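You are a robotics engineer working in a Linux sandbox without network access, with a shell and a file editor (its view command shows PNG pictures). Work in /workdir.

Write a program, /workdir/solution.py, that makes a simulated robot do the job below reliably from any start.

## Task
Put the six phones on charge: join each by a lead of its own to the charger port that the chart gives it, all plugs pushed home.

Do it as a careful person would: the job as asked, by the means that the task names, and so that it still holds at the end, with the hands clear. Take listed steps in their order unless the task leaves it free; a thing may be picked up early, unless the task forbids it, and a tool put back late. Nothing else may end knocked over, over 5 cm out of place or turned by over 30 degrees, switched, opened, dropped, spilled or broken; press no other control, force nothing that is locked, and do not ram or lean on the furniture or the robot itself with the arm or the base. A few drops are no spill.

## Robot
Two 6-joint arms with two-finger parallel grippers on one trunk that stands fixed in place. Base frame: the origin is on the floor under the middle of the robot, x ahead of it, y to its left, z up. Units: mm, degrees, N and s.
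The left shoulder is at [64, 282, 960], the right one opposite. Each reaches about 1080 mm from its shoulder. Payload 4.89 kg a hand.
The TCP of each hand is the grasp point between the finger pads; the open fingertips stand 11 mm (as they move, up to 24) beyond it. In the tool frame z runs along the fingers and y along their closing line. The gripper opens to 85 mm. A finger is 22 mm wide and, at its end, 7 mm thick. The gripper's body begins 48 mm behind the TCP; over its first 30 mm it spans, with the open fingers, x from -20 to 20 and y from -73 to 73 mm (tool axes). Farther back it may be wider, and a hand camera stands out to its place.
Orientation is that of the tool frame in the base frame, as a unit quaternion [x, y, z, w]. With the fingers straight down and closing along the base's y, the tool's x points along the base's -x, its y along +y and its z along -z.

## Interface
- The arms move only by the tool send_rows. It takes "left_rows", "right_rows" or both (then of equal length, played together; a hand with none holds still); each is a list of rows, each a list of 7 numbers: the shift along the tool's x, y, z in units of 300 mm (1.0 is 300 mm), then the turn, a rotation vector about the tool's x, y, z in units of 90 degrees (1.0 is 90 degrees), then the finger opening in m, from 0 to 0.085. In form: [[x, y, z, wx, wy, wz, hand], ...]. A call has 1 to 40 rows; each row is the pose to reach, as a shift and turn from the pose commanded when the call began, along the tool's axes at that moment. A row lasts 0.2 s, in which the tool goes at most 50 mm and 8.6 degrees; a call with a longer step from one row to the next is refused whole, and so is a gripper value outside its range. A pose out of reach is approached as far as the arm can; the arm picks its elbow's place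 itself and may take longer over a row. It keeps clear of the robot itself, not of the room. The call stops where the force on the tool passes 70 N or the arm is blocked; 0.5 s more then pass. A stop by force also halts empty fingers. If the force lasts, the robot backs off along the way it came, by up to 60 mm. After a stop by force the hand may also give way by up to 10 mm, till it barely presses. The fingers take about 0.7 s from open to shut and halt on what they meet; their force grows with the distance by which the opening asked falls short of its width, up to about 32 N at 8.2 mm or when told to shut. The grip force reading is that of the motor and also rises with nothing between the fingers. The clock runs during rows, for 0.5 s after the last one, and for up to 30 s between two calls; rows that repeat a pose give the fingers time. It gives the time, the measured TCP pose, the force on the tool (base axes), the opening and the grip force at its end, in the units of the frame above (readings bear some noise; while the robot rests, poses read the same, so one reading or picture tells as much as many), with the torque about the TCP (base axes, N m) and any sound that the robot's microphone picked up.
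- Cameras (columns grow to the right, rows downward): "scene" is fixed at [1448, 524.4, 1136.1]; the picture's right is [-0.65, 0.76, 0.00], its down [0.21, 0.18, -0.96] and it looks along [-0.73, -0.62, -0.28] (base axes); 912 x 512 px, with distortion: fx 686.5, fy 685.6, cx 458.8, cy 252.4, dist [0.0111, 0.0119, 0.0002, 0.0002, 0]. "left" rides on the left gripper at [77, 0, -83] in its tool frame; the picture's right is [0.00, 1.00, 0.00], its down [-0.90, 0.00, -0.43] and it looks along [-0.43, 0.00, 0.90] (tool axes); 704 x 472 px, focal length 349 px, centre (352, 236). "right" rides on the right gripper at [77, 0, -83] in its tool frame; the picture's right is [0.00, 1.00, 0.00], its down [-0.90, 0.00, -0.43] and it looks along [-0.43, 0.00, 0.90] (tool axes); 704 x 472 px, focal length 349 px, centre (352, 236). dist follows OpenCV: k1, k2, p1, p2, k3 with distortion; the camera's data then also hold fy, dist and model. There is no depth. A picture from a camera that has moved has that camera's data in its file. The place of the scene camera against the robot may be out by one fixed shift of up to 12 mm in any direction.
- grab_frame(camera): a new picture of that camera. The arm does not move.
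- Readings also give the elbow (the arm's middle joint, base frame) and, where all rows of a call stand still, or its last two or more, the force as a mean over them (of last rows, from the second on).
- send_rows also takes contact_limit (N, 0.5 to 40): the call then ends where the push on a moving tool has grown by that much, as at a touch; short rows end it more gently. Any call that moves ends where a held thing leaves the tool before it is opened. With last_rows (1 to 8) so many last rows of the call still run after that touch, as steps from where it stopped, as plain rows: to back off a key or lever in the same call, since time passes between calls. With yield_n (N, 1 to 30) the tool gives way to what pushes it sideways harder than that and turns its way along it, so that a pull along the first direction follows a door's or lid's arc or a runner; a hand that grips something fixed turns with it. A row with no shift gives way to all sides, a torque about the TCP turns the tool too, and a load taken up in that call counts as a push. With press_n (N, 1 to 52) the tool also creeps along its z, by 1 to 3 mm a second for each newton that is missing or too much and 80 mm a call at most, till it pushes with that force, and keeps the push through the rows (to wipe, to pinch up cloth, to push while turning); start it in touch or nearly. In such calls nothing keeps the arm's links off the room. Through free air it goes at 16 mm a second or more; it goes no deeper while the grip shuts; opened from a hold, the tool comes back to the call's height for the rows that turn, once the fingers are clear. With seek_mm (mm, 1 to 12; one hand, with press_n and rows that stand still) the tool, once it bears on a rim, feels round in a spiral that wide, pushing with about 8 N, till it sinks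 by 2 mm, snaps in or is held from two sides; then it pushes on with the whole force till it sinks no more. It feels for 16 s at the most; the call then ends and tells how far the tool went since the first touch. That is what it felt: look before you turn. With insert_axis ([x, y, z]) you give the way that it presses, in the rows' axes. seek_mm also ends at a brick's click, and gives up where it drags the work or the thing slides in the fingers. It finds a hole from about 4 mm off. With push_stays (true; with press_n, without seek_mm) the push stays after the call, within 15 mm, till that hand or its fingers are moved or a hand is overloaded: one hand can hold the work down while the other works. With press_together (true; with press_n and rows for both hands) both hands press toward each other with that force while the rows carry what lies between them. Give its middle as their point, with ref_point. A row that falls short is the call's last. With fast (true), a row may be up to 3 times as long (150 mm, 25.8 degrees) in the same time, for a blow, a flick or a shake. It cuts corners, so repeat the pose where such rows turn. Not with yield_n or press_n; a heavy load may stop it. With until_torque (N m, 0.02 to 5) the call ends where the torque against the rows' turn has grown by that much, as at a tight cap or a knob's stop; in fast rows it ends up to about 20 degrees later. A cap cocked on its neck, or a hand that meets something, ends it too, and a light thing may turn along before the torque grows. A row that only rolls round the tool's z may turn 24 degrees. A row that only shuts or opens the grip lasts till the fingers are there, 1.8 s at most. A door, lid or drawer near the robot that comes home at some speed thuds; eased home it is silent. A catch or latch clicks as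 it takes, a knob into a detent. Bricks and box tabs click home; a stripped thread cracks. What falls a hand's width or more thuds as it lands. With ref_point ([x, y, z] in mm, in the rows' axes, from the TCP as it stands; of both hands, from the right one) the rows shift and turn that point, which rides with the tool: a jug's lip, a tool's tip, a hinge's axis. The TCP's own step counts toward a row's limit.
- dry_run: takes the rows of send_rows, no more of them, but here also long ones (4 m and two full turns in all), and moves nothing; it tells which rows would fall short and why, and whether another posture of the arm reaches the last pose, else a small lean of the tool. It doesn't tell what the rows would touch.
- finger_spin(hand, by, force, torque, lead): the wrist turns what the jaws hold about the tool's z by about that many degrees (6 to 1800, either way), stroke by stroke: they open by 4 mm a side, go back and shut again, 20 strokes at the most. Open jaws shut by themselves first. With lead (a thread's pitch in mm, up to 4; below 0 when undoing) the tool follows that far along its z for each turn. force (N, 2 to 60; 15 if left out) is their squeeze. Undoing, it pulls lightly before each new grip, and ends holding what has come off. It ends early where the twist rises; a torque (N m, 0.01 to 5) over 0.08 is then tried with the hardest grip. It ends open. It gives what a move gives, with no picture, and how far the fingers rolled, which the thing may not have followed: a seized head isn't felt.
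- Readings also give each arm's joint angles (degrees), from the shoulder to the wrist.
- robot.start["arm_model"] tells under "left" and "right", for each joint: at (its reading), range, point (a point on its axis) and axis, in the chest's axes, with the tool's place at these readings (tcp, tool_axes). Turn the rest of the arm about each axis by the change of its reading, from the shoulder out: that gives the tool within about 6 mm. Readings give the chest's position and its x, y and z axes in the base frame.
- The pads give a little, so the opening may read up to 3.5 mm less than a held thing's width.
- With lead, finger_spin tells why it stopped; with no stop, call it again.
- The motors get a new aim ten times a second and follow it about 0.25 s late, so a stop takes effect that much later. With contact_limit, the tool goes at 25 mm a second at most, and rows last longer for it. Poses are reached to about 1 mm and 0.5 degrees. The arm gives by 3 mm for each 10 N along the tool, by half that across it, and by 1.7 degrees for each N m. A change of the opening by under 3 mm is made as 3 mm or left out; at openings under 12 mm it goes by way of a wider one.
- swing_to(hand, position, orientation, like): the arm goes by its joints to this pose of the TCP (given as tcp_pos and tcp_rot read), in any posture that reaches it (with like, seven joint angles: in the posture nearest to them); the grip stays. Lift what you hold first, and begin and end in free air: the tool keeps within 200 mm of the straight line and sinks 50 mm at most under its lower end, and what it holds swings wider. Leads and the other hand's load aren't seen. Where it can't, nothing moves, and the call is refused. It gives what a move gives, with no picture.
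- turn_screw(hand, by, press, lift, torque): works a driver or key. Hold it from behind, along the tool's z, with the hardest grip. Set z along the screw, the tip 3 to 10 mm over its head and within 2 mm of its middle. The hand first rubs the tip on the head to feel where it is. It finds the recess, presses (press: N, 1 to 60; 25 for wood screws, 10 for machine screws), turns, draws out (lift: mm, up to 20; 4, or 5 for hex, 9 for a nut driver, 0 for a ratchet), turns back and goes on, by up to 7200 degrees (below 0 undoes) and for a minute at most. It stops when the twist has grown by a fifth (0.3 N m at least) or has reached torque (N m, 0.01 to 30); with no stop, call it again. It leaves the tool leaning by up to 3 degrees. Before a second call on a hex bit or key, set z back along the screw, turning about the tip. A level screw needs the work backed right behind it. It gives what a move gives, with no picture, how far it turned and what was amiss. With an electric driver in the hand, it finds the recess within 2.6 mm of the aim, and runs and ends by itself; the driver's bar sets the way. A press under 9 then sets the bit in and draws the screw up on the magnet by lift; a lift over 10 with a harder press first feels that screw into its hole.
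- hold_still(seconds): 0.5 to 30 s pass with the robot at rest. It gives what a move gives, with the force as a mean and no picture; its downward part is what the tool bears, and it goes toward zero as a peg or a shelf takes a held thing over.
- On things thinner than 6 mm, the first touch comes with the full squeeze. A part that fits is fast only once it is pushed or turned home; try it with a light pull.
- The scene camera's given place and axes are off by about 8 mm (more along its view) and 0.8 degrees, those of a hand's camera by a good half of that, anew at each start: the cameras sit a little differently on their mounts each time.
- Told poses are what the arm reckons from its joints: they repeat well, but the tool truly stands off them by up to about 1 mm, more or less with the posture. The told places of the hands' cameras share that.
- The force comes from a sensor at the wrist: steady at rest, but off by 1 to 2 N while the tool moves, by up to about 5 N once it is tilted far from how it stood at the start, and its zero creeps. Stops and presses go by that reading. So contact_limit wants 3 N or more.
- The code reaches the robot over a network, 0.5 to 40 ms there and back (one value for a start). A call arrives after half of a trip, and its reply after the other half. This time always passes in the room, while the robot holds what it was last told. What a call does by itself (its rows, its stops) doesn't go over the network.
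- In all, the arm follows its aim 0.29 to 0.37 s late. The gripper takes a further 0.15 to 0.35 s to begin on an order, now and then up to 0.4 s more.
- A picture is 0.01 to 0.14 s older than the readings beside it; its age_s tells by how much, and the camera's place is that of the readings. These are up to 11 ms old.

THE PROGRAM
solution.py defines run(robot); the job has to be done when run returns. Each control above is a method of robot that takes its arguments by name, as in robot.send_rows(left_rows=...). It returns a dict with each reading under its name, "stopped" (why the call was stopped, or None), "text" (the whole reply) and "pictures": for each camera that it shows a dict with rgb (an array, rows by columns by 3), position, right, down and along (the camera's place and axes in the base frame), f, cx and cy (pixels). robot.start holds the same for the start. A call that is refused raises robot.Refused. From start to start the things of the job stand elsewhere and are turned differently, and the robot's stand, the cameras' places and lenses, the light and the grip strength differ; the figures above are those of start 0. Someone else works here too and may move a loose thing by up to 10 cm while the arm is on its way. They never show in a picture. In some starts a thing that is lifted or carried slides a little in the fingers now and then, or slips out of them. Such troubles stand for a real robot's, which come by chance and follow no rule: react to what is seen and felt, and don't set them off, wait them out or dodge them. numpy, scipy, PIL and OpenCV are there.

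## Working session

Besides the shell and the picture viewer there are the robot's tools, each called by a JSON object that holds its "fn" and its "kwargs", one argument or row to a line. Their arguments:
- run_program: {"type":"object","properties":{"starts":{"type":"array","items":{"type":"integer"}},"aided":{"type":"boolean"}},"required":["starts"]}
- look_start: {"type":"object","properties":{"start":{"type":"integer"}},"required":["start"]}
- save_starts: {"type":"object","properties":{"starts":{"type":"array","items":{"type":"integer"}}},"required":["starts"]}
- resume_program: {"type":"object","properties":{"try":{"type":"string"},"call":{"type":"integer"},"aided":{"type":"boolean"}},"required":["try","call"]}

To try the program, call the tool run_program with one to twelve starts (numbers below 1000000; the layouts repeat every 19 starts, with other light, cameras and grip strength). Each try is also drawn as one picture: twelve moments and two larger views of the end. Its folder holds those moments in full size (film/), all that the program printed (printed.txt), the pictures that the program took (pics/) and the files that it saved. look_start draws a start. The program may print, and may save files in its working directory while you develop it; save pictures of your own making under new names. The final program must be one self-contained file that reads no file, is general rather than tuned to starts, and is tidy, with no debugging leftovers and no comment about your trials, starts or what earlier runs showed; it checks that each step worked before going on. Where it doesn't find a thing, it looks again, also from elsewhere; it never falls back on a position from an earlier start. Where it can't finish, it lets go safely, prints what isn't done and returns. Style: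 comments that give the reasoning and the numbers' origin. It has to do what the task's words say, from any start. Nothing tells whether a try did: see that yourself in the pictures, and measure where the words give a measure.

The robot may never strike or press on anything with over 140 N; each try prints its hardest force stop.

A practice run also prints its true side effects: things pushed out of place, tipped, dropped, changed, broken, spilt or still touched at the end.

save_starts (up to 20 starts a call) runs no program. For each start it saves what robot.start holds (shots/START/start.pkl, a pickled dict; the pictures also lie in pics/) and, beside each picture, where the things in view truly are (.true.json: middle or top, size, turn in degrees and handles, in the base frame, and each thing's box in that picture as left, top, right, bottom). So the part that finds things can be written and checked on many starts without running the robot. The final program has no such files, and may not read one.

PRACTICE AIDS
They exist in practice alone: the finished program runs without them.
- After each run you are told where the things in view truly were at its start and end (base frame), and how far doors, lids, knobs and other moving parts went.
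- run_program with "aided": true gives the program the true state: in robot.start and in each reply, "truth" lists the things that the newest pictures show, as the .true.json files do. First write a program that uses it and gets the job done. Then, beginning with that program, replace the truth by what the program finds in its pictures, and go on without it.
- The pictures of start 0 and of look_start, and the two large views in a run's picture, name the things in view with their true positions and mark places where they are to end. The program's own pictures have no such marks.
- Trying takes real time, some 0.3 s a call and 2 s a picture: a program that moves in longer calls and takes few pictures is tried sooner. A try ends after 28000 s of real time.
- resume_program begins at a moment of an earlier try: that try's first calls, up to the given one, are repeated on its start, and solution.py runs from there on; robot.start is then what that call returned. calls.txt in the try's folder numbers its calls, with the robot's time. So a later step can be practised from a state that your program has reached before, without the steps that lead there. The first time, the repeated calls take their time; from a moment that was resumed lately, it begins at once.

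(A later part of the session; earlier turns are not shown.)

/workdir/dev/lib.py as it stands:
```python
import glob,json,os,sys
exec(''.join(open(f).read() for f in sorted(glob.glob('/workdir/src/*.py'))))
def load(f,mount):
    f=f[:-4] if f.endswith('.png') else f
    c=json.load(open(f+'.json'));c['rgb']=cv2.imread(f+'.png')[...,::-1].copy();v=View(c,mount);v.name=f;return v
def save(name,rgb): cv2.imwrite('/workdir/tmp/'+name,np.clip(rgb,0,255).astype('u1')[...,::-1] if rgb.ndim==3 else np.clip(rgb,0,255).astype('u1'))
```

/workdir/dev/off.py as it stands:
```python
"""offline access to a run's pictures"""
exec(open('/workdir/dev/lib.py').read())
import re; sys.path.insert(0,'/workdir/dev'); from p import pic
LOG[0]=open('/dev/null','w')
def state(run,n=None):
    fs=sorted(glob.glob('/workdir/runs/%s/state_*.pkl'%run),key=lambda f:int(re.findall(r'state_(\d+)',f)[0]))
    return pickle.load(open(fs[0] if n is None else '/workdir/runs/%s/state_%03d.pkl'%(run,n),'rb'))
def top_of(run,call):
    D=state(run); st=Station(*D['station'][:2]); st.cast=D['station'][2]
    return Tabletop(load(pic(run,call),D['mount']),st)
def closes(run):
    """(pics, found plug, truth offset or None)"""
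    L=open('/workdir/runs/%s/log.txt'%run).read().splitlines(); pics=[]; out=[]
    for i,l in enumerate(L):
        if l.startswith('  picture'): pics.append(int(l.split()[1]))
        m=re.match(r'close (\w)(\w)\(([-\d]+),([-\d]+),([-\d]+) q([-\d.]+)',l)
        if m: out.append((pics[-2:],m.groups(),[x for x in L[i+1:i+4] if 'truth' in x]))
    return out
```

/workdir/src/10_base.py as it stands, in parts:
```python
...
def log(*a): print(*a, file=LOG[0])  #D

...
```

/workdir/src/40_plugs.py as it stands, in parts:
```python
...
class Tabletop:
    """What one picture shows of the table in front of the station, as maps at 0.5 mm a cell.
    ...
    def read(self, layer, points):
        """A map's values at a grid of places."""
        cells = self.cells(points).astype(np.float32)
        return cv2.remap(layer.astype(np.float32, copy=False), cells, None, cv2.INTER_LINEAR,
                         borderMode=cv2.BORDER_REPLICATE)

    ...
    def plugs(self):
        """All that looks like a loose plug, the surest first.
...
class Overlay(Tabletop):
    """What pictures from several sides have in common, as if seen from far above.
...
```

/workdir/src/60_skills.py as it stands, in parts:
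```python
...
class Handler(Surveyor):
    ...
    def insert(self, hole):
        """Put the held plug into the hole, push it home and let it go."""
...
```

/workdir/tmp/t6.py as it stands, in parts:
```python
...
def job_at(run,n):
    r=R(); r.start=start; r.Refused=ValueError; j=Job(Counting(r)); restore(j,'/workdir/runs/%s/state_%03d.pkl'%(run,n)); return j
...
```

{"fn": "run_program", "kwargs": {
  "starts": [5,16,17,8],
  "aided": true
}}

```text
start 5: the program ran to its end; ended at 801 s after 481 calls; force stops 0; side effects: none; picture: runs/039_start5/film.png
truly, at the start (base frame, mm): white charging lead middle [947.0, 153.0, 742.0]; wide white plug middle [958.0, 41.0, 744.0], turned 176.0 degrees; small white plug middle [920.0, 44.0, 743.0], turned 176.0 degrees; black charging lead middle [876.0, 76.0, 746.0]; wide black plug middle [937.0, -16.0, 744.0], turned -156.0 degrees; small black plug middle [903.0, -31.0, 743.0], turned -156.0 degrees; white charging lead middle [869.0, 92.0, 742.0]; wide white plug middle [863.0, -20.0, 744.0], turned 167.0 degrees; small white plug middle [826.0, -12.0, 743.0], turned 167.0 degrees; black charging lead middle [742.0, 102.0, 743.0]; wide black plug middle [777.0, -10.0, 744.0], turned -167.0 degrees; small black plug middle [739.0, -4.0, 743.0], turned -168.0 degrees; white charging lead middle [690.0, 122.0, 742.0]; wide white plug middle [691.0, 19.0, 744.0], turned 164.0 degrees; small white plug middle [657.0, 6.0, 743.0], turned 172.0 degrees; black charging lead middle [607.0, 77.0, 742.0]
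truly, at the end (base frame, mm): white charging lead middle [920.0, 6.0, 764.0]; wide white plug middle [915.0, -71.0, 766.0], turned 180.0 degrees; small white plug middle [912.0, -118.0, 809.0], turned 180.0 degrees; black charging lead middle [912.0, -19.0, 773.0]; wide black plug middle [819.0, -71.0, 766.0], turned 180.0 degrees; small black plug middle [990.0, -118.0, 809.0], turned -180.0 degrees; white charging lead middle [796.0, -7.0, 763.0]; wide white plug middle [867.0, -71.0, 766.0], turned -180.0 degrees; small white plug middle [757.0, -118.0, 809.0], turned 179.0 degrees; black charging lead middle [758.0, -20.0, 766.0]; wide black plug middle [771.0, -71.0, 766.0], turned 180.0 degrees; small black plug middle [833.0, -118.0, 809.0], turned -180.0 degrees; white charging lead middle [689.0, -48.0, 765.0]; wide white plug middle [675.0, -71.0, 766.0], turned 180.0 degrees; small white plug middle [678.0, -118.0, 809.0], turned -180.0 degrees; black charging lead middle [640.0, 5.0, 767.0]
Not done: [] troubles 0 []

start 16: the program ran to its end; ended at 805 s after 482 calls; force stops 1, the hardest at 70 N; side effects: none; picture: runs/039_start16/film.png
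truly, at the start (base frame, mm): white charging lead middle [992.0, 88.0, 742.0]; wide white plug middle [1018.0, -21.0, 744.0], turned -176.0 degrees; small white plug middle [981.0, -24.0, 743.0], turned -176.0 degrees; black charging lead middle [938.0, 75.0, 742.0]; wide black plug middle [947.0, -37.0, 744.0], turned 175.0 degrees; small black plug middle [909.0, -34.0, 743.0], turned 175.0 degrees; white charging lead middle [846.0, 119.0, 742.0]; wide white plug middle [869.0, 9.0, 744.0], turned -178.0 degrees; small white plug middle [831.0, 8.0, 743.0], turned -178.0 degrees; black charging lead middle [784.0, 136.0, 742.0]; wide black plug middle [794.0, 22.0, 744.0], turned -179.0 degrees; small black plug middle [757.0, 29.0, 743.0], turned 172.0 degrees; white charging lead middle [717.0, 104.0, 742.0]; wide white plug middle [714.0, -9.0, 744.0], turned 168.0 degrees; small white plug middle [677.0, -2.0, 743.0], turned 168.0 degrees; black charging lead middle [551.0, 79.0, 740.0]
truly, at the end (base frame, mm): white charging lead middle [919.0, 6.0, 767.0]; wide white plug middle [915.0, -71.0, 766.0], turned 180.0 degrees; small white plug middle [912.0, -118.0, 809.0], turned 179.0 degrees; black charging lead middle [910.0, -18.0, 773.0]; wide black plug middle [819.0, -71.0, 766.0], turned 180.0 degrees; small black plug middle [990.0, -118.0, 809.0], turned 180.0 degrees; white charging lead middle [803.0, -5.0, 765.0]; wide white plug middle [867.0, -71.0, 766.0], turned 180.0 degrees; small white plug middle [757.0, -118.0, 809.0], turned 178.0 degrees; black charging lead middle [836.0, -5.0, 769.0]; wide black plug middle [771.0, -71.0, 766.0], turned 180.0 degrees; small black plug middle [833.0, -118.0, 809.0], turned 180.0 degrees;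 white charging lead middle [645.0, -2.0, 766.0]; wide white plug middle [675.0, -71.0, 766.0], turned 180.0 degrees; small white plug middle [678.0, -118.0, 809.0], turned 180.0 degrees; black charging lead middle [638.0, 5.0, 767.0]
Not done: [] troubles 1 []

start 17: the program ran to its end; ended at 960 s after 559 calls; force stops 0; side effects: none; picture: runs/039_start17/film.png
truly, at the start (base frame, mm): white charging lead middle [1032.0, 120.0, 742.0]; wide white plug middle [996.0, 13.0, 744.0], turned 152.0 degrees; small white plug middle [963.0, 31.0, 743.0], turned 152.0 degrees; black charging lead middle [857.0, 129.0, 742.0]; wide black plug middle [874.0, 17.0, 744.0], turned 179.0 degrees; small black plug middle [836.0, 18.0, 743.0], turned 179.0 degrees; white charging lead middle [926.0, 70.0, 742.0]; wide white plug middle [926.0, -42.0, 744.0], turned 170.0 degrees; small white plug middle [888.0, -36.0, 743.0], turned 170.0 degrees; black charging lead middle [736.0, 107.0, 742.0]; wide black plug middle [776.0, 1.0, 744.0], turned -169.0 degrees; small black plug middle [739.0, -6.0, 743.0], turned -169.0 degrees; white charging lead middle [680.0, 101.0, 742.0]; wide white plug middle [696.0, -10.0, 744.0], turned 178.0 degrees; small white plug middle [658.0, -9.0, 743.0], turned 178.0 degrees; black charging lead middle [571.0, 24.0, 742.0]
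truly, at the end (base frame, mm): white charging lead middle [971.0, -41.0, 762.0]; wide white plug middle [915.0, -71.0, 766.0], turned 180.0 degrees; small white plug middle [912.0, -118.0, 809.0], turned 180.0 degrees; black charging lead middle [802.0, -5.0, 765.0]; wide black plug middle [867.0, -71.0, 766.0], turned 180.0 degrees; small black plug middle [757.0, -118.0, 809.0], turned 179.0 degrees; white charging lead middle [919.0, -16.0, 769.0]; wide white plug middle [819.0, -71.0, 766.0], turned 180.0 degrees; small white plug middle [990.0, -118.0, 809.0], turned 180.0 degrees; black charging lead middle [835.0, -5.0, 768.0]; wide black plug middle [771.0, -71.0, 766.0], turned 180.0 degrees; small black plug middle [834.0, -118.0, 809.0], turned -180.0 degrees; white charging lead middle [620.0, -24.0, 767.0]; wide white plug middle [675.0, -71.0, 766.0], turned -180.0 degrees; small white plug middle [679.0, -118.0, 809.0], turned 180.0 degrees; black charging lead middle [571.0, 24.0, 742.0]
ABORT
ABORT
Not done: ['port 5 is not joined to phone 1 from the robot'] troubles 19 []

start 8: the program ran to its end; ended at 1919 s after 1001 calls; force stops 0; side effects: none; picture: runs/039_start8/film.png
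truly, at the start (base frame, mm): white charging lead middle [1009.0, 63.0, 742.0]; wide white plug middle [1014.0, -49.0, 744.0], turned 173.0 degrees; small white plug middle [976.0, -44.0, 743.0], turned 173.0 degrees; black charging lead middle [867.0, 116.0, 743.0]; wide black plug middle [934.0, 25.0, 744.0], turned -155.0 degrees; small black plug middle [900.0, 8.0, 744.0], turned -152.0 degrees; white charging lead middle [880.0, 108.0, 744.0]; wide white plug middle [836.0, 6.0, 744.0], turned 154.0 degrees; small white plug middle [804.0, 25.0, 743.0], turned 146.0 degrees; black charging lead middle [775.0, 91.0, 742.0]; wide black plug middle [785.0, -25.0, 744.0], turned -176.0 degrees; small black plug middle [765.0, -13.0, 743.0], turned -172.0 degrees; white charging lead middle [716.0, 96.0, 743.0]; wide white plug middle [709.0, -16.0, 744.0], turned 170.0 degrees; small white plug middle [673.0, -9.0, 743.0], turned 164.0 degrees; black charging lead middle [668.0, 109.0, 742.0]
truly, at the end (base frame, mm): white charging lead middle [871.0, -16.0, 767.0]; wide white plug middle [915.0, -71.0, 766.0], turned 0.0 degrees; small white plug middle [912.0, -118.0, 808.0], turned 179.0 degrees; black charging lead middle [889.0, -33.0, 770.0]; wide black plug middle [819.0, -70.0, 766.0], turned 180.0 degrees; small black plug middle [990.0, -118.0, 809.0], turned 180.0 degrees; white charging lead middle [810.0, -6.0, 765.0]; wide white plug middle [867.0, -71.0, 766.0], turned -180.0 degrees; small white plug middle [757.0, -118.0, 809.0], turned 179.0 degrees; black charging lead middle [826.0, -2.0, 768.0]; wide black plug middle [771.0, -71.0, 766.0], turned 180.0 degrees; small black plug middle [833.0, -118.0, 809.0], turned -180.0 degrees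; white charging lead middle [648.0, -1.0, 767.0]; wide white plug middle [675.0, -71.0, 766.0], turned 180.0 degrees; small white plug middle [677.0, -118.0, 809.0], turned -180.0 degrees; black charging lead middle [639.0, 5.0, 767.0]
Not done: [] troubles 11 []
```

```bash
cd /workdir; for s in 5 16 17 8; do echo "== $s"; awk '/^-- state/{st=$3} /TROUBLE|SURVEY/{print st": "$0}' runs/039_start$s/log.txt | cut -c1-220 | uniq -f1 -c; done; grep -h '^socket' runs/039_start16/log.txt; grep -n 'force' runs/039_start16/log.txt | cut -c1-250
```

```text
== 5
      2 : SURVEY forced
== 16
      2 : SURVEY forced
      1 314: TROUBLE something lies beside the small plug
== 17
      2 : SURVEY forced
     19 442: TROUBLE no free lead is to be seen
== 8
      2 : SURVEY forced
      1 158: TROUBLE the fingers closed to 2.8 mm on the small plug
      2 177: TROUBLE a cable holds the fingers off the small plug
      1 310: TROUBLE the fingers closed to 2.8 mm on the wide plug
      1 400: TROUBLE a cable holds the fingers off the small plug
      1 464: TROUBLE something lies beside the small plug
      1 583: TROUBLE the fingers closed to 0.0 mm on the wide plug
      1 607: TROUBLE the plug does not go into port 1
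      2 661: TROUBLE the fingers closed to 8.0 mm on the wide plug
      1 714: TROUBLE the wide plug is not where it was seen
socket [-195.5  -50.    70. ] 0.42 was [-195.  -48.   70.] 0.0
socket [-117.2  -48.3   70. ] 0.25 was [-117.  -48.   70.] 0.0
socket [-39. -48.  70.] 0.33 was [-39. -48.  70.] 0.0
socket [ 39.  -47.7  70. ] 0.47 was [ 39. -48.  70.] 0.0
socket [117.7 -48.2  70. ] 0.35 was [117. -48.  70.] 0.0
socket [196.7 -48.   70. ] 0.51 was [195. -48.  70.] 0.0
socket [-195.   -48.5   70. ] 0.47 was [-195.  -48.   70.] 0.0
socket [-117.   -48.5   70. ] 0.55 was [-117.  -48.   70.] 0.0
socket [-39. -48.  70.] 0.6 was [-39. -48.  70.] 0.0
socket [ 39.  -48.2  70. ] 0.61 was [ 39. -48.  70.] 0.0
socket [117.5 -48.2  70. ] 0.4 was [117. -48.  70.] 0.0
socket [195.5 -47.3  70. ] 0.57 was [195. -48.  70.] 0.0
socket [-195.2  -48.8   70. ] 0.61 was [-195.  -48.   70.] 0.0
socket [-117.   -48.5   70. ] 0.59 was [-117.  -48.   70.] 0.0
socket [-39.  -48.2  70. ] 0.64 was [-39. -48.  70.] 0.0
socket [ 39.3 -48.   70. ] 0.53 was [ 39. -48.  70.] 0.0
socket [117.5 -48.2  70. ] 0.45 was [117. -48.  70.] 0.0
socket [196.2 -48.2  70. ] 0.59 was [195. -48.  70.] 0.0
socket [-194.2  -50.8   70. ] 0.5 was [-195.2  -48.8   70. ] 0.61
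socket [-116.5  -50.5   70. ] 0.68 was [-117.   -48.5   70. ] 0.59
socket [-38.2 -49.5  70. ] 0.8 was [-39.  -48.2  70. ] 0.64
socket [ 39.7 -50.3  70. ] 0.72 was [ 39.3 -48.   70. ] 0.53
socket [117.7 -49.2  70. ] 0.65 was [117.5 -48.2  70. ] 0.45
socket [195.7 -48.5  70. ] 0.59 was [196.2 -48.2  70. ] 0.59
socket [-194.5  -50.8   70. ] 0.49 was [-194.2  -50.8   70. ] 0.5
socket [-116.2  -50.5   70. ] 0.72 was [-116.5  -50.5   70. ] 0.68
socket [117.5 -49.7  70. ] 0.67 was [117.7 -49.2  70. ] 0.65
socket [196.7 -49.   70. ] 0.49 was [195.7 -48.5  70. ] 0.59
socket [-194.5  -50.8   70. ] 0.51 was [-194.5  -50.8   70. ] 0.49
socket [-116.5  -50.3   70. ] 0.65 was [-116.2  -50.5   70. ] 0.72
socket [ 39.5 -49.8  70. ] 0.68 was [ 39.7 -50.3  70. ] 0.72
socket [-194.2  -50.5   70. ] 0.53 was [-194.5  -50.8   70. ] 0.51
socket [-116.5  -50.5   70. ] 0.74 was [-116.5  -50.3   70. ] 0.65
33:    r 7 aim [795.3 -97.7 802.6] at [795.  -97.5 807.5] F [ 0.2 -0.1  0.7] gap 0.0 t 28.7 stopped in row 7 (right hand): the force on the tool changed by as muc 
36:SURVEY forced
64:    r 7 aim [795.8 -96.6 803. ] at [795.8 -96.5 807.5] F [ 0.  -0.4  0.7] gap 0.0 t 52.0 stopped in row 7 (right hand): the force on the tool changed by as muc 
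67:SURVEY forced
95:    r 7 aim [795.8 -96.2 803.1] at [795.9 -95.6 807.4] F [-0.1 -0.1  0.3] gap 0.0 t 75.4 stopped in row 6 (right hand): the force on the tool changed by as muc 
245:    r 4 aim [949.2 -40.  766.1] at [948.5 -40.1 771.8] F [0.2 0.  0.2] gap 0.0 t 211.1 stopped in row 4 (right hand): the force on the tool changed by as muc 
322:    r 4 aim [978.7 -19.9 764.6] at [978.9 -20.1 769.7] F [ 1.6 -0.1 -0.7] gap 0.0 t 292.1 stopped in row 4 (right hand): the force on the tool changed by as muc 
324:    r 40 aim [915.2 -22.8 768.9] at [933.6 -22.  770.5] F [0.1 1.2 1.4] gap 0.0 t 298.4 stopped in row 30 (right hand): the force on the tool passed its limit 
342:    r 5 aim [940.1 -22.7 765.1] at [940.5 -22.3 770.2] F [0.7 0.4 0.5] gap 0.0 t 319.5 stopped in row 5 (right hand): the force on the tool changed by as muc 
361:    r 5 aim [1011.5  -18.   763.5] at [1011.5  -18.5  769.2] F [ 1.9  0.5 -0.6] gap 0.0 t 344.8 stopped in row 5 (right hand): the force on the tool changed by as muc 
425:    r 5 aim [962.5 -56.5 766.1] at [962.5 -56.4 771.7] F [0.7 0.3 0.7] gap 0.0 t 422.9 stopped in row 4 (right hand): the force on the tool changed by as muc 
548:    r 4 aim [743.5  -8.5 765.3] at [743.8  -7.8 769.3] F [0.  0.4 0.9] gap 20.1 t 566.7 stopped in row 4 (right hand): the force on the tool changed by as muc 
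```

```bash
cd /workdir; grep -n '^adopt\|^overview\|^  single\|^  overlay\|^-- state' runs/039_start17/log.txt | cut -c1-420 | (head -14; echo ...; tail -12)
```

```text
100:-- state 55
137:  single [sw(658,-6,88 q0.80), sw(966,33,62 q0.79), ww(696,-7,87 q0.79), sw(890,-33,81 q0.79), ww(928,-39,81 q0.78), ww(1000,16,63 q0.78), wb(776,5,101 q0.77), wb(875,21,89 q0.76), sb(738,-3,101 q0.74), sb(836,21,89 q0.74), sw(703,144,265 q0.46)]
138:  overlay [sw(658,-6,88 q0.76), sw(890,-33,81 q0.76), sw(966,33,63 q0.75), sb(738,-3,101 q0.74), ww(696,-7,88 q0.74), sb(836,21,89 q0.74), wb(776,5,101 q0.73), wb(875,21,90 q0.73), ww(929,-38,82 q0.72), ww(1001,16,64 q0.71), wb(614,-77,103 q0.60), sw(703,144,266 q0.48), sb(574,-79,98 q0.39), sw(925,136,238 q0.38), sw(668,166,246 q0.37), sw(1035,166,56 q0.35), sw(698,48,87 q0.35), sw(944,51,78 q0.35), sw(1008,119,
139:adopt [ww(696,-7,88 q0.74), wb(776,5,101 q0.73), wb(875,21,90 q0.73), ww(929,-38,82 q0.72), ww(1001,16,64 q0.71), wb(614,-77,103 q0.60)] [sw(658,-6,88 q0.76), sw(890,-33,81 q0.76), sw(966,33,63 q0.75), sb(738,-3,101 q0.74), sb(836,21,89 q0.74)] [[35.3 20.4 19.8  0.   0. ]
145:overview [ww(696,-7,88 q0.74), sw(658,-6,88 q0.76), ww(1001,16,64 q0.71), sw(966,33,63 q0.75), ww(929,-38,82 q0.72), sw(890,-33,81 q0.76), wb(776,5,101 q0.73), sb(738,-3,101 q0.74), wb(875,21,90 q0.73), sb(836,21,89 q0.74)]
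173:-- state 102
180:  single [sw(658,-6,88 q0.80), sw(890,-33,80 q0.79), sw(966,33,62 q0.79), ww(696,-7,88 q0.79), ww(928,-39,81 q0.79), ww(1001,16,63 q0.78), wb(776,5,101 q0.77), sb(836,20,85 q0.75), sb(738,-3,101 q0.74), sb(953,94,81 q0.40)]
181:  overlay [sw(966,33,63 q0.75), sw(658,-6,89 q0.75), sw(890,-33,81 q0.73), sb(738,-4,101 q0.73), ww(696,-7,89 q0.73), sb(836,20,85 q0.73), wb(776,5,102 q0.72), ww(929,-38,82 q0.72), ww(1002,16,65 q0.70), wb(614,-77,104 q0.59), sw(703,145,266 q0.48), sb(953,89,254 q0.41), sb(573,-77,98 q0.38), sw(1064,131,238 q0.38), sw(1004,108,65 q0.37), sw(1038,88,59 q0.37), sw(699,66,87 q0.36)]
182:overview [ww(696,-7,89 q0.73), sw(658,-6,89 q0.75), ww(1001,16,63 q0.78), sw(966,33,63 q0.75), ww(929,-38,82 q0.72), sw(890,-33,81 q0.73), wb(776,5,102 q0.72), sb(738,-4,101 q0.73), sb(836,20,85 q0.73)]
210:-- state 125
217:  single [sw(658,-6,87 q0.80), sw(890,-33,81 q0.79), ww(696,-7,87 q0.79), ww(929,-39,81 q0.78), sw(966,33,63 q0.78), ww(1001,16,63 q0.78), wb(776,5,101 q0.77), sb(739,-4,101 q0.73), sw(704,143,265 q0.45), sb(575,-81,101 q0.36)]
218:  overlay [sw(658,-6,88 q0.77), sw(890,-33,81 q0.77), wb(776,5,101 q0.76), sw(966,33,63 q0.75), sb(738,-4,101 q0.74), ww(697,-7,89 q0.74), ww(929,-38,82 q0.73), ww(1001,16,64 q0.72), wb(614,-77,102 q0.64), sw(703,144,266 q0.46), sb(574,-79,98 q0.41)]
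219:overview [ww(697,-7,89 q0.74), sw(658,-6,88 q0.77), ww(1001,16,64 q0.72), sw(966,33,63 q0.75), ww(929,-38,82 q0.73), sw(890,-33,81 q0.78), wb(776,5,101 q0.76), sb(738,-4,101 q0.75)]
247:-- state 148
...
877:-- state 538
884:  single [sw(866,-17,4 q0.40), sw(587,15,7 q0.38), sw(903,-11,193 q0.36), sw(1009,-70,318 q0.36), sw(938,-7,130 q0.35)]
885:  overlay [wb(614,-77,103 q0.67), wb(575,-84,100 q0.66), sw(589,16,6 q0.39), sw(1035,-28,134 q0.36)]
886:overview []
888:-- state 544
895:  single [sb(576,-85,101 q0.64), sw(862,-17,4 q0.40), sw(587,15,7 q0.38), sw(597,-60,150 q0.38), sw(899,-11,192 q0.36), sw(936,-8,312 q0.36)]
896:  overlay [sb(576,-86,100 q0.62), sw(581,-54,329 q0.45), sw(588,16,7 q0.40), sw(1036,-28,134 q0.35)]
897:overview []
899:-- state 550
906:  single [sw(865,-16,4 q0.40), sw(588,15,7 q0.38), sw(1004,-69,137 q0.37), sw(948,-20,319 q0.36)]
907:  overlay [wb(614,-77,104 q0.63), sw(590,16,6 q0.40), sw(591,-62,303 q0.37), sw(1034,-26,136 q0.36)]
908:overview []
```

View /workdir/runs/039_start17/film.png

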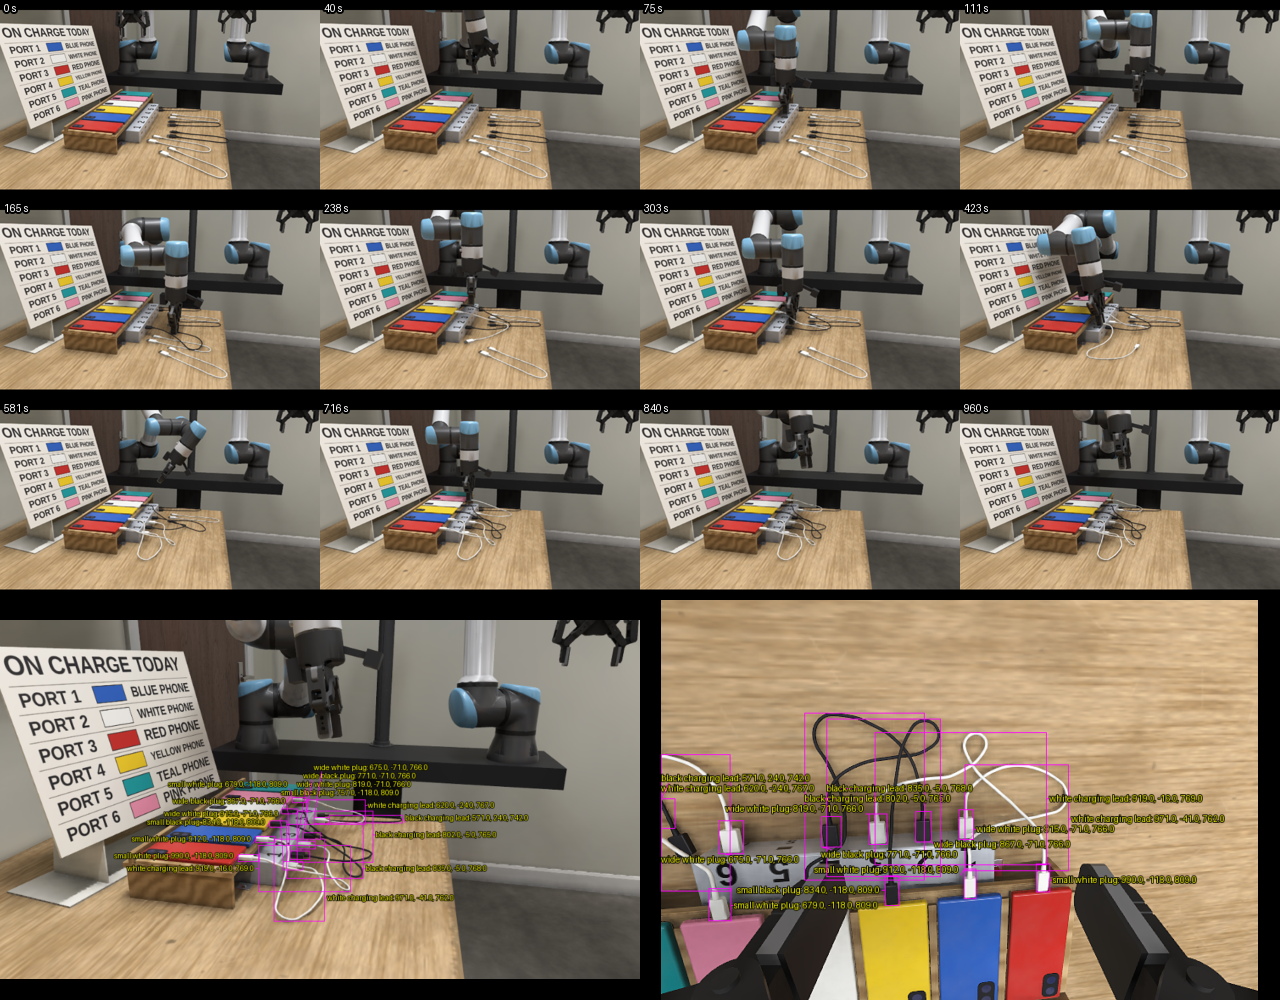

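```bash
cd /workdir; grep -n 'picture' runs/039_start17/log.txt | sed -n '23,28p;$p' ; awk '/^-- state 442/{f=1} f' runs/039_start17/log.txt | grep -v '^    r' | head -40 | cut -c1-260; cat tmp/t15.py; cat dev/p.py
```

```text
102:  picture 57
104:  picture 59
107:  picture 61
109:  picture 63
112:  picture 65
114:  picture 67
912:  picture 559
-- state 442
  picture 444
  picture 446
  picture 448
  single [sw(865,-16,3 q0.40), sw(586,15,8 q0.37), sw(1004,-68,137 q0.37)]
  overlay [wb(614,-77,103 q0.64), sw(589,16,6 q0.39), sb(574,-78,97 q0.38), sw(1033,-25,138 q0.35)]
overview []
TROUBLE no free lead is to be seen
-- state 448
  picture 450
  picture 452
  picture 454
  single [sw(867,-16,3 q0.40), sw(587,15,7 q0.38), sw(575,-42,322 q0.37), sw(1008,-69,138 q0.35)]
  overlay [wb(614,-78,102 q0.69), wb(575,-84,100 q0.67), sw(588,16,7 q0.38)]
overview []
TROUBLE no free lead is to be seen
-- state 454
  picture 456
  picture 458
  picture 460
  single [sb(576,-86,101 q0.64), sw(863,-16,3 q0.41), sw(565,-39,325 q0.39), sw(585,15,185 q0.38), sw(598,-60,150 q0.37), sw(947,-19,318 q0.36), sw(899,-11,193 q0.36)]
  overlay [sb(576,-86,100 q0.62), sw(583,-55,329 q0.43), sw(588,16,6 q0.40), sw(1035,-27,135 q0.36)]
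overview []
TROUBLE no free lead is to be seen
-- state 460
  picture 462
  picture 464
  picture 466
  single [sw(865,-16,3 q0.40), sw(587,15,7 q0.37), sw(1006,-71,136 q0.37), sb(574,-82,100 q0.37), sw(948,-19,318 q0.35)]
  overlay [wb(613,-77,104 q0.64), sb(574,-80,98 q0.42), sw(589,16,6 q0.40), sw(589,-60,304 q0.36)]
overview []
TROUBLE no free lead is to be seen
-- state 466
  picture 468
  picture 470
  picture 472
  single [sw(868,-16,2 q0.40), sw(587,15,7 q0.38), sw(1009,-70,138 q0.36), sw(949,-18,319 q0.35)]
  overlay [wb(614,-77,103 q0.68), wb(575,-84,101 q0.65), sw(590,16,6 q0.38), sw(1033,-25,138 q0.36)]
overview []
TROUBLE no free lead is to be seen
exec(open('/workdir/tmp/t6.py').read().split("if __name__")[0])
# replay planning offline for a few states
class Stop(Exception): pass
def replay(run,n):
    j=job_at(run,n); L=open('/workdir/runs/%s/log.txt'%run).read().split('-- state %d\n'%n)[1].split('-- state')[0]
    import re
    pics=iter([int(x) for x in re.findall(r'  picture (\d+)',L)])
    j.look_from=lambda *a: load(pic(run,next(pics)),j.mount); j.truth=[]
    def stop(name):
        def f(*a,**k): print('   ->',name); raise Stop
        return f
    j.come_over=stop('come_over'); j.hand.move=stop('move')
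    LOG[0]=open('/workdir/tmp/l.txt','w')
    try: _step(j)
    except (Stop,StopIteration,Trouble) as e: print(repr(e))
    LOG[0].close(); print(run,n); print(''.join(l for l in open('/workdir/tmp/l.txt') if re.match(r'=====|shift|slide|take|  way|  hemmed|close',l)))
if __name__=='__main__':
    for a in sys.argv[1:]:
        r,n=a.split(':'); replay('037_start'+r,int(n))
"""montage by call number: p.py RUN n n .. [RUN n ..] [-c -s --crop -g]"""
import sys,glob,re,argparse; sys.path.insert(0,'/workdir/dev')
def pic(run,call):
    run='/workdir/runs/'+run
    grabs=[int(l.split()[1]) for l in open(run+'/log.txt') if l.startswith('  picture')]
    files=sorted(glob.glob(run+'/pics/*_right.png'),key=lambda f:int(f.split('/')[-1].split('_')[0]))
    return files[len(files)-len(grabs)+grabs.index(call)]
if __name__=='__main__':
    from mont import mont
    a=argparse.ArgumentParser();a.add_argument('items',nargs='+');a.add_argument('-c',type=int,default=3);a.add_argument('-s',type=float,default=.6);a.add_argument('--crop',type=int,nargs=4);a.add_argument('-g',type=float,default=1);a=a.parse_args()
    files=[]
    for i in a.items:
        if i.isdigit(): files.append(pic(run,int(i)))
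        elif i.endswith('.png'): files.append(i)
        else: run=i
    mont(files,'/workdir/tmp/m.png',a.c,a.s,a.crop,a.g)
```

```bash
cd /workdir; python dev/p.py 039_start17 444 446 448 450 452 454 456 458 460 -c 3 -s 0.62; cat tmp/t6.py | head -30
```

```text
exec(open('/workdir/dev/off.py').read()); exec(open('/workdir/dev/debug.py').read())
import time
start=pickle.load(open('/workdir/shots/0/start.pkl','rb'))
class R: pass
def job_at(run,n):
    r=R(); r.start=start; r.Refused=ValueError; j=Job(Counting(r)); restore(j,'/workdir/runs/%s/state_%03d.pkl'%(run,n)); return j
LOG[0]=sys.stdout
if __name__=='__main__':
  run='034_start46'
  for n,pics,xy in [(133,(141,143),(895,14)),(163,(171,173),(891,1)),(223,(231,233),(874,-4)),(279,(287,289),(885,-5)),(335,(339,341),(888,-9))]:
    j=job_at(run,n); views=[load(pic(run,c),j.mount) for c in range(n+2,pics[0],2)]
    it=iter(views); j.look_around=lambda stands:[next(it) for _ in stands]; LOG[0]=open('/dev/null','w'); j.overview()
    end=min(j.loose(),key=lambda e:np.linalg.norm(e.plug.middle[:2]-xy)); it2=iter([load(pic(run,c),j.mount) for c in pics]); j.look_from=lambda *a:next(it2); j.truth=[]
    tops=j.look_at(end); LOG[0]=sys.stdout
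    t=time.time(); others=[o for o in j.ends if o is not end]; g=j.plan_grasp(end.plug,[0,5,10,15],others,PLAIN); t1=time.time(); g2=j.plan_grasp(end.plug,[0,5,10,15],others,PLAIN,shove=True)
    print(n,end.plug,end.twin.plug,g and (g.turn,g.pitch,g.roll),g2 and (g2.turn,g2.pitch,g2.roll),'%.1f %.1f'%(t1-t,time.time()-t1))
    if g2: j.way_in(end,g2.pos+9*UP,g2.axes,tops,g2)
  j=job_at('034_start66',394); j.all_truth=[]
  j.look_around=lambda stands:[load(pic('034_start66',c),j.mount) for c in (415,396,376)]
  t=time.time(); print(j.inspect(),time.time()-t)
```

View /workdir/tmp/m.png

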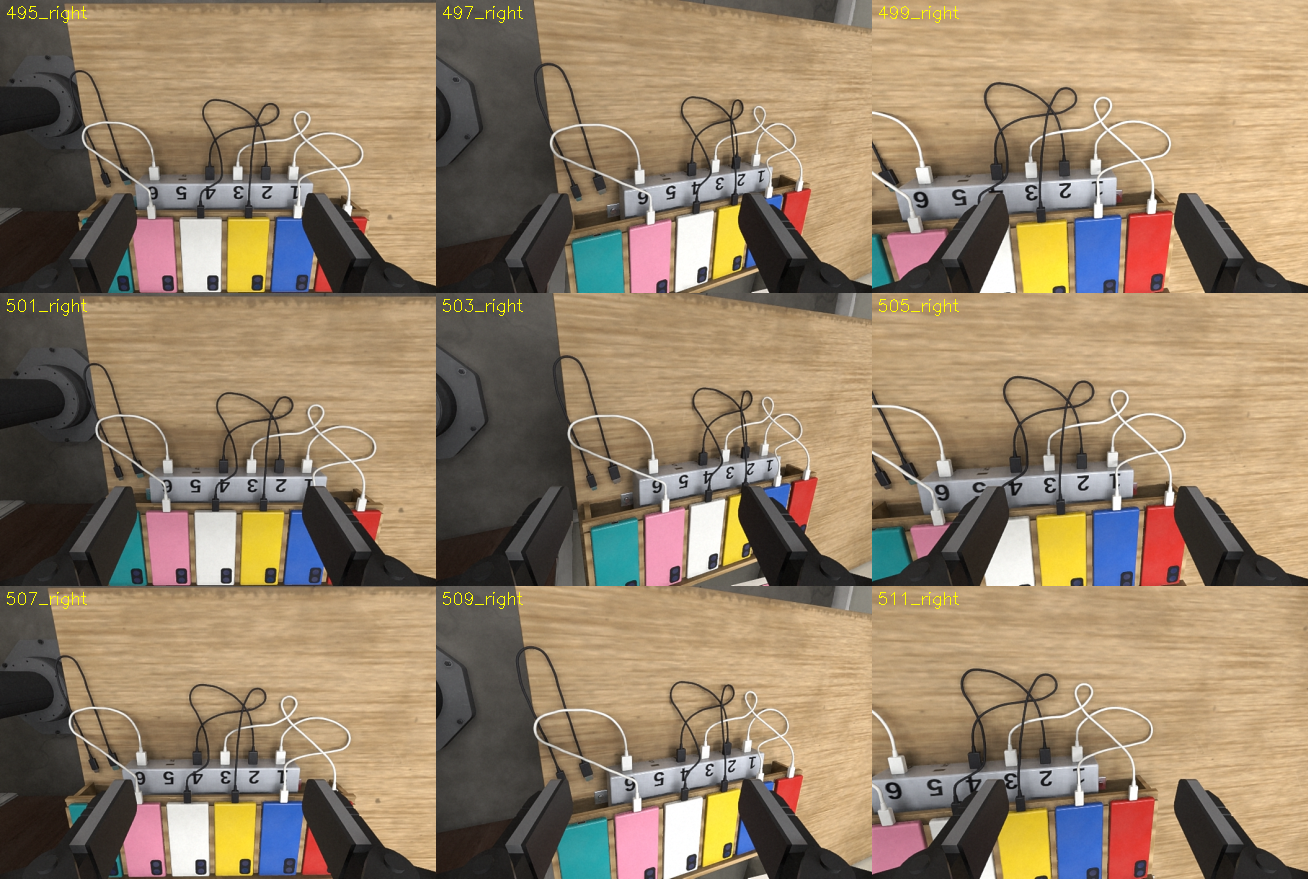

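```bash
cd /workdir; cat dev/off.py; cat > tmp/t16.py <<'E'
exec(open('/workdir/tmp/t6.py').read().split("if __name__")[0])
run=sys.argv[1]; rows=[]
for n in map(int,sys.argv[2:]):
    j=job_at(run,n); views=[load(pic(run,c),j.mount) for c in (n+2,n+4,n+6)]
    tops=[Tabletop(v,j.station) for v in views]; ov=Overlay(tops); ims=[]
    for t in tops+[ov]:
        im=np.dstack([t.colours[...,0],t.colours[...,1],0.5*(~t.seen)+0.5*(t.on_table==0)])[:400,60:460]
        ims.append((im[::-1]*255).clip(0,255).astype(np.uint8))
    rows.append(np.hstack(ims)); print([p for p in ov.plugs() if p.score>.45])
cv2.imwrite('/workdir/tmp/m.png',cv2.resize(np.vstack(rows)[...,::-1],None,fx=.8,fy=.8))
E
python tmp/t16.py 039_start17 442 448 454
```

```text
"""offline access to a run's pictures"""
exec(open('/workdir/dev/lib.py').read())
import re; sys.path.insert(0,'/workdir/dev'); from p import pic
LOG[0]=open('/dev/null','w')
def state(run,n=None):
    fs=sorted(glob.glob('/workdir/runs/%s/state_*.pkl'%run),key=lambda f:int(re.findall(r'state_(\d+)',f)[0]))
    return pickle.load(open(fs[0] if n is None else '/workdir/runs/%s/state_%03d.pkl'%(run,n),'rb'))
def top_of(run,call):
    D=state(run); st=Station(*D['station'][:2]); st.cast=D['station'][2]
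    return Tabletop(load(pic(run,call),D['mount']),st)
def closes(run):
    """(pics, found plug, truth offset or None)"""
    L=open('/workdir/runs/%s/log.txt'%run).read().splitlines(); pics=[]; out=[]
    for i,l in enumerate(L):
        if l.startswith('  picture'): pics.append(int(l.split()[1]))
        m=re.match(r'close (\w)(\w)\(([-\d]+),([-\d]+),([-\d]+) q([-\d.]+)',l)
        if m: out.append((pics[-2:],m.groups(),[x for x in L[i+1:i+4] if 'truth' in x]))
    return out
[wb(614,-77,103 q0.64)]
[wb(614,-78,102 q0.69), wb(575,-84,100 q0.67)]
[sb(576,-86,100 q0.62)]
```

View /workdir/tmp/m.png

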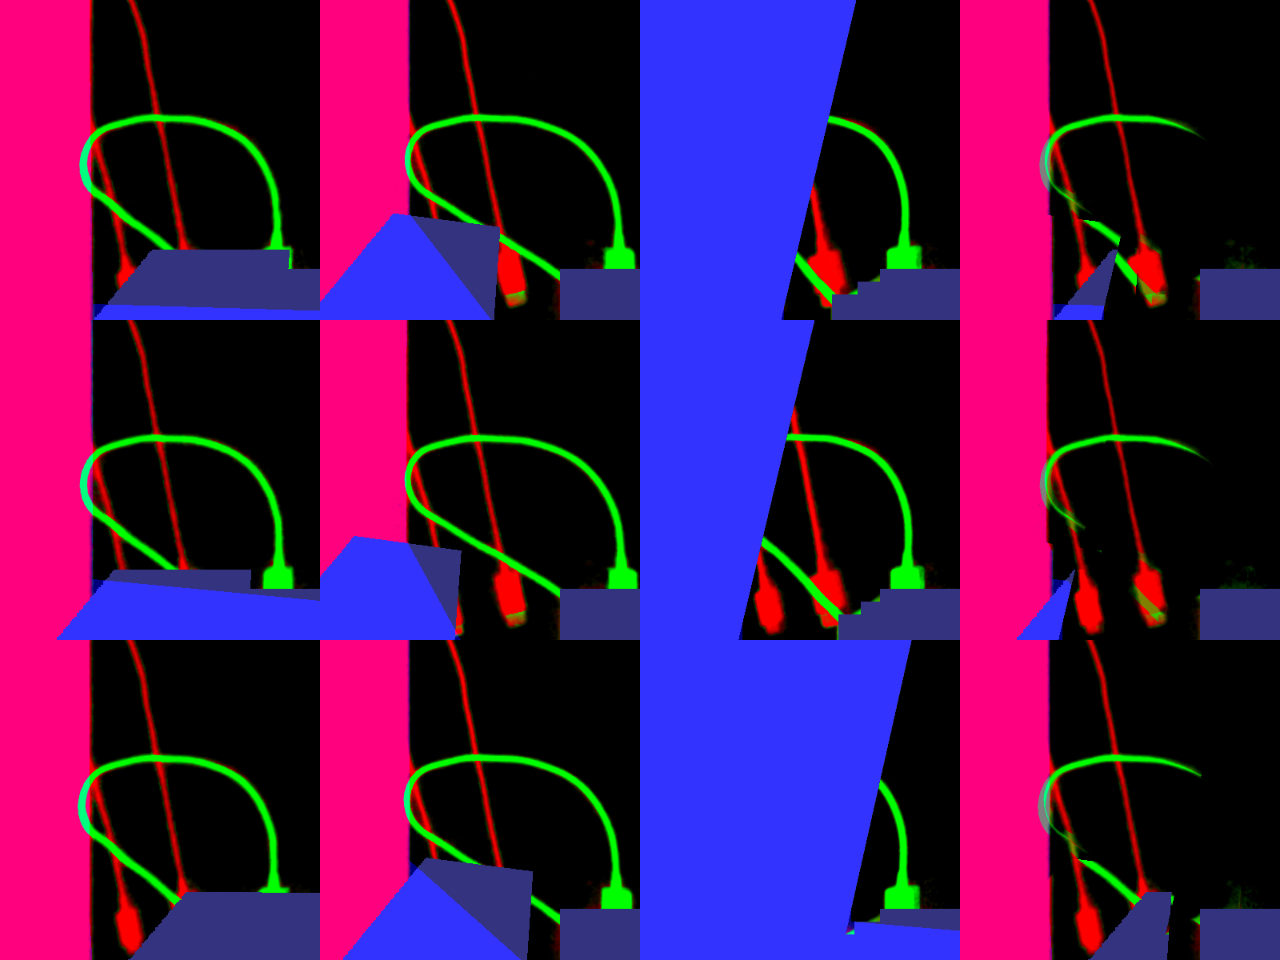

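```bash
cd /workdir; cat > tmp/t17.py <<'E'
import glob,cv2,numpy as np,sys,re
sys.path.insert(0,'/workdir/dev'); from p import pic
acc=np.zeros((472,704)); n=0
for d in sorted(glob.glob('/workdir/runs/03[4-9]_start*')):
    run=d.split('/')[-1]
    try: calls=[int(l.split()[1]) for l in open(d+'/log.txt') if l.startswith('  picture')]
    except Exception: continue
    if len(calls)<30: continue
    ims=np.array([cv2.imread(pic(run,c)).max(2) for c in calls[:40]]).astype(float)
    m=np.percentile(ims,85,axis=0); ref=np.median(m[:250])
    dark=(m<0.62*ref).astype(np.uint8); dark[:200]=0
    dark=cv2.morphologyEx(dark,cv2.MORPH_CLOSE,np.ones((9,9),np.uint8))
    acc+=dark; n+=1
print(n)
im=np.dstack([(acc>0)*120+acc/n*135]*3).astype(np.uint8)
corners=np.array([[0,385],[120,350],[180,270],[524,270],[584,350],[704,385]])
cv2.polylines(im,[corners],False,(0,0,255))
for x in range(0,704,50): cv2.line(im,(x,250),(x,472),(90,60,0)); cv2.putText(im,str(x),(x,245),0,.35,(0,255,255))
for y in range(250,472,50): cv2.line(im,(0,y),(704,y),(90,60,0)); cv2.putText(im,str(y),(340,y),0,.35,(0,255,255))
cv2.imwrite('/workdir/tmp/m.png',cv2.resize(im[220:],None,fx=1.8,fy=1.8))
E
python tmp/t17.py
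```

```text
40
```

View /workdir/tmp/m.png

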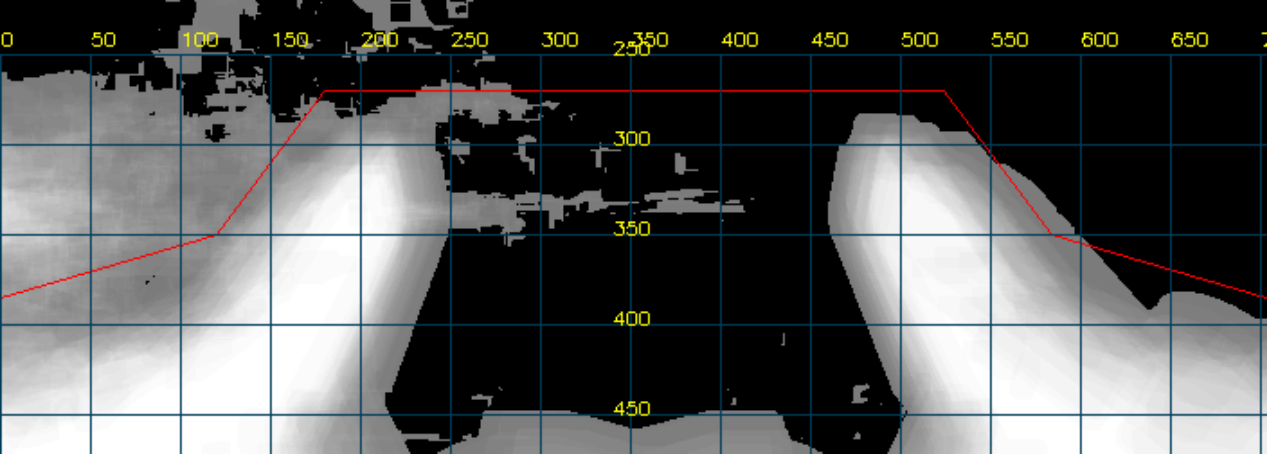

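```bash
cd /workdir; python - <<'E'
import glob,re
rows=[]
for d in sorted(glob.glob('runs/03[4-9]_start*')):
    try: L=open(d+'/log.txt').read().splitlines()
    except: continue
    s=int(d.split('start')[1]); st=[l for l in L if l.startswith('station')]
    ov=[l for l in L if l.startswith('overview')]
    if not st or not ov: continue
    fy=float(st[0].split('[')[1].split()[1])
    P=re.findall(r'(\w\w)\(([-\d]+),([-\d]+),([-\d]+) q([\d.]+)',ov[0])
    low=[(p[0],int(p[1])-795,int(int(p[2])-fy),p[4]) for p in P if int(p[2])-fy<35]
    rows.append((s%19,d[5:],len(P),sum(l.startswith('adopt') for l in L),min(float(p[4]) for p in P),max(int(p[2])-fy for p in P),low))
for r in sorted(rows): print(*r)
E
```

```text
0 037_start190 12 1 0.74 149.7 []
1 036_start1 12 1 0.7 124.1 []
1 038_start210 12 1 0.71 123.7 []
2 038_start211 12 1 0.63 120.7 []
3 037_start193 12 1 0.67 130.4 []
3 038_start212 12 1 0.71 128.7 []
4 038_start213 12 1 0.69 112.6 [('ww', 266, -1, '0.72'), ('sw', 227, -5, '0.73')]
5 038_start214 12 1 0.7 125.2 []
5 039_start5 12 1 0.72 125.1 []
6 038_start215 12 1 0.7 158.3 []
7 034_start26 12 1 0.71 152.7 []
7 036_start7 12 1 0.69 152.3 []
8 034_start46 12 1 0.71 106.7 [('ww', 221, 31, '0.74')]
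8 035_start46 12 1 0.72 105.6 [('ww', 221, 31, '0.74')]
8 037_start198 12 1 0.69 106.5 [('ww', 221, 31, '0.75')]
8 039_start8 12 1 0.66 108.4 [('ww', 222, 34, '0.72')]
9 034_start66 12 1 0.62 112.2 [('ww', 256, 27, '0.72'), ('sw', 217, 28, '0.74')]
9 038_start218 12 1 0.64 113.1 [('ww', 258, 28, '0.73'), ('sw', 219, 29, '0.74')]
10 037_start200 12 1 0.5 112.7 [('wb', -179, -4, '0.78'), ('sb', -218, 2, '0.50')]
10 038_start219 10 2 0.64 114.5 []
11 034_start87 12 1 0.65 87.0 []
11 038_start220 12 1 0.72 87.9 []
12 035_start31 12 1 0.66 114.8 []
12 037_start202 12 1 0.72 114.1 []
12 038_start221 12 1 0.66 114.5 []
13 035_start51 12 1 0.65 132.6 [('ww', 218, 16, '0.69'), ('sw', 180, 22, '0.73')]
13 036_start13 12 1 0.66 133.3 [('ww', 218, 18, '0.73'), ('sw', 180, 25, '0.67')]
14 035_start71 12 1 0.67 107.1 []
14 036_start14 12 1 0.69 107.6 []
14 038_start223 12 1 0.66 107.1 []
15 035_start91 12 1 0.66 130.3 [('wb', -180, 33, '0.68'), ('sb', -218, 34, '0.69')]
15 037_start205 12 1 0.66 132.7 []
15 038_start224 12 1 0.67 133.4 []
16 035_start111 12 1 0.72 110.0 []
16 037_start206 12 1 0.7 110.4 []
16 039_start16 12 1 0.7 111.7 []
17 035_start131 8 17 0.67 99.7 []
17 037_start207 10 2 0.71 111.7 []
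17 039_start17 10 1 0.71 111.8 []
18 035_start151 12 1 0.65 145.7 [('ww', 243, 29, '0.72'), ('sw', 204, 28, '0.73')]
```

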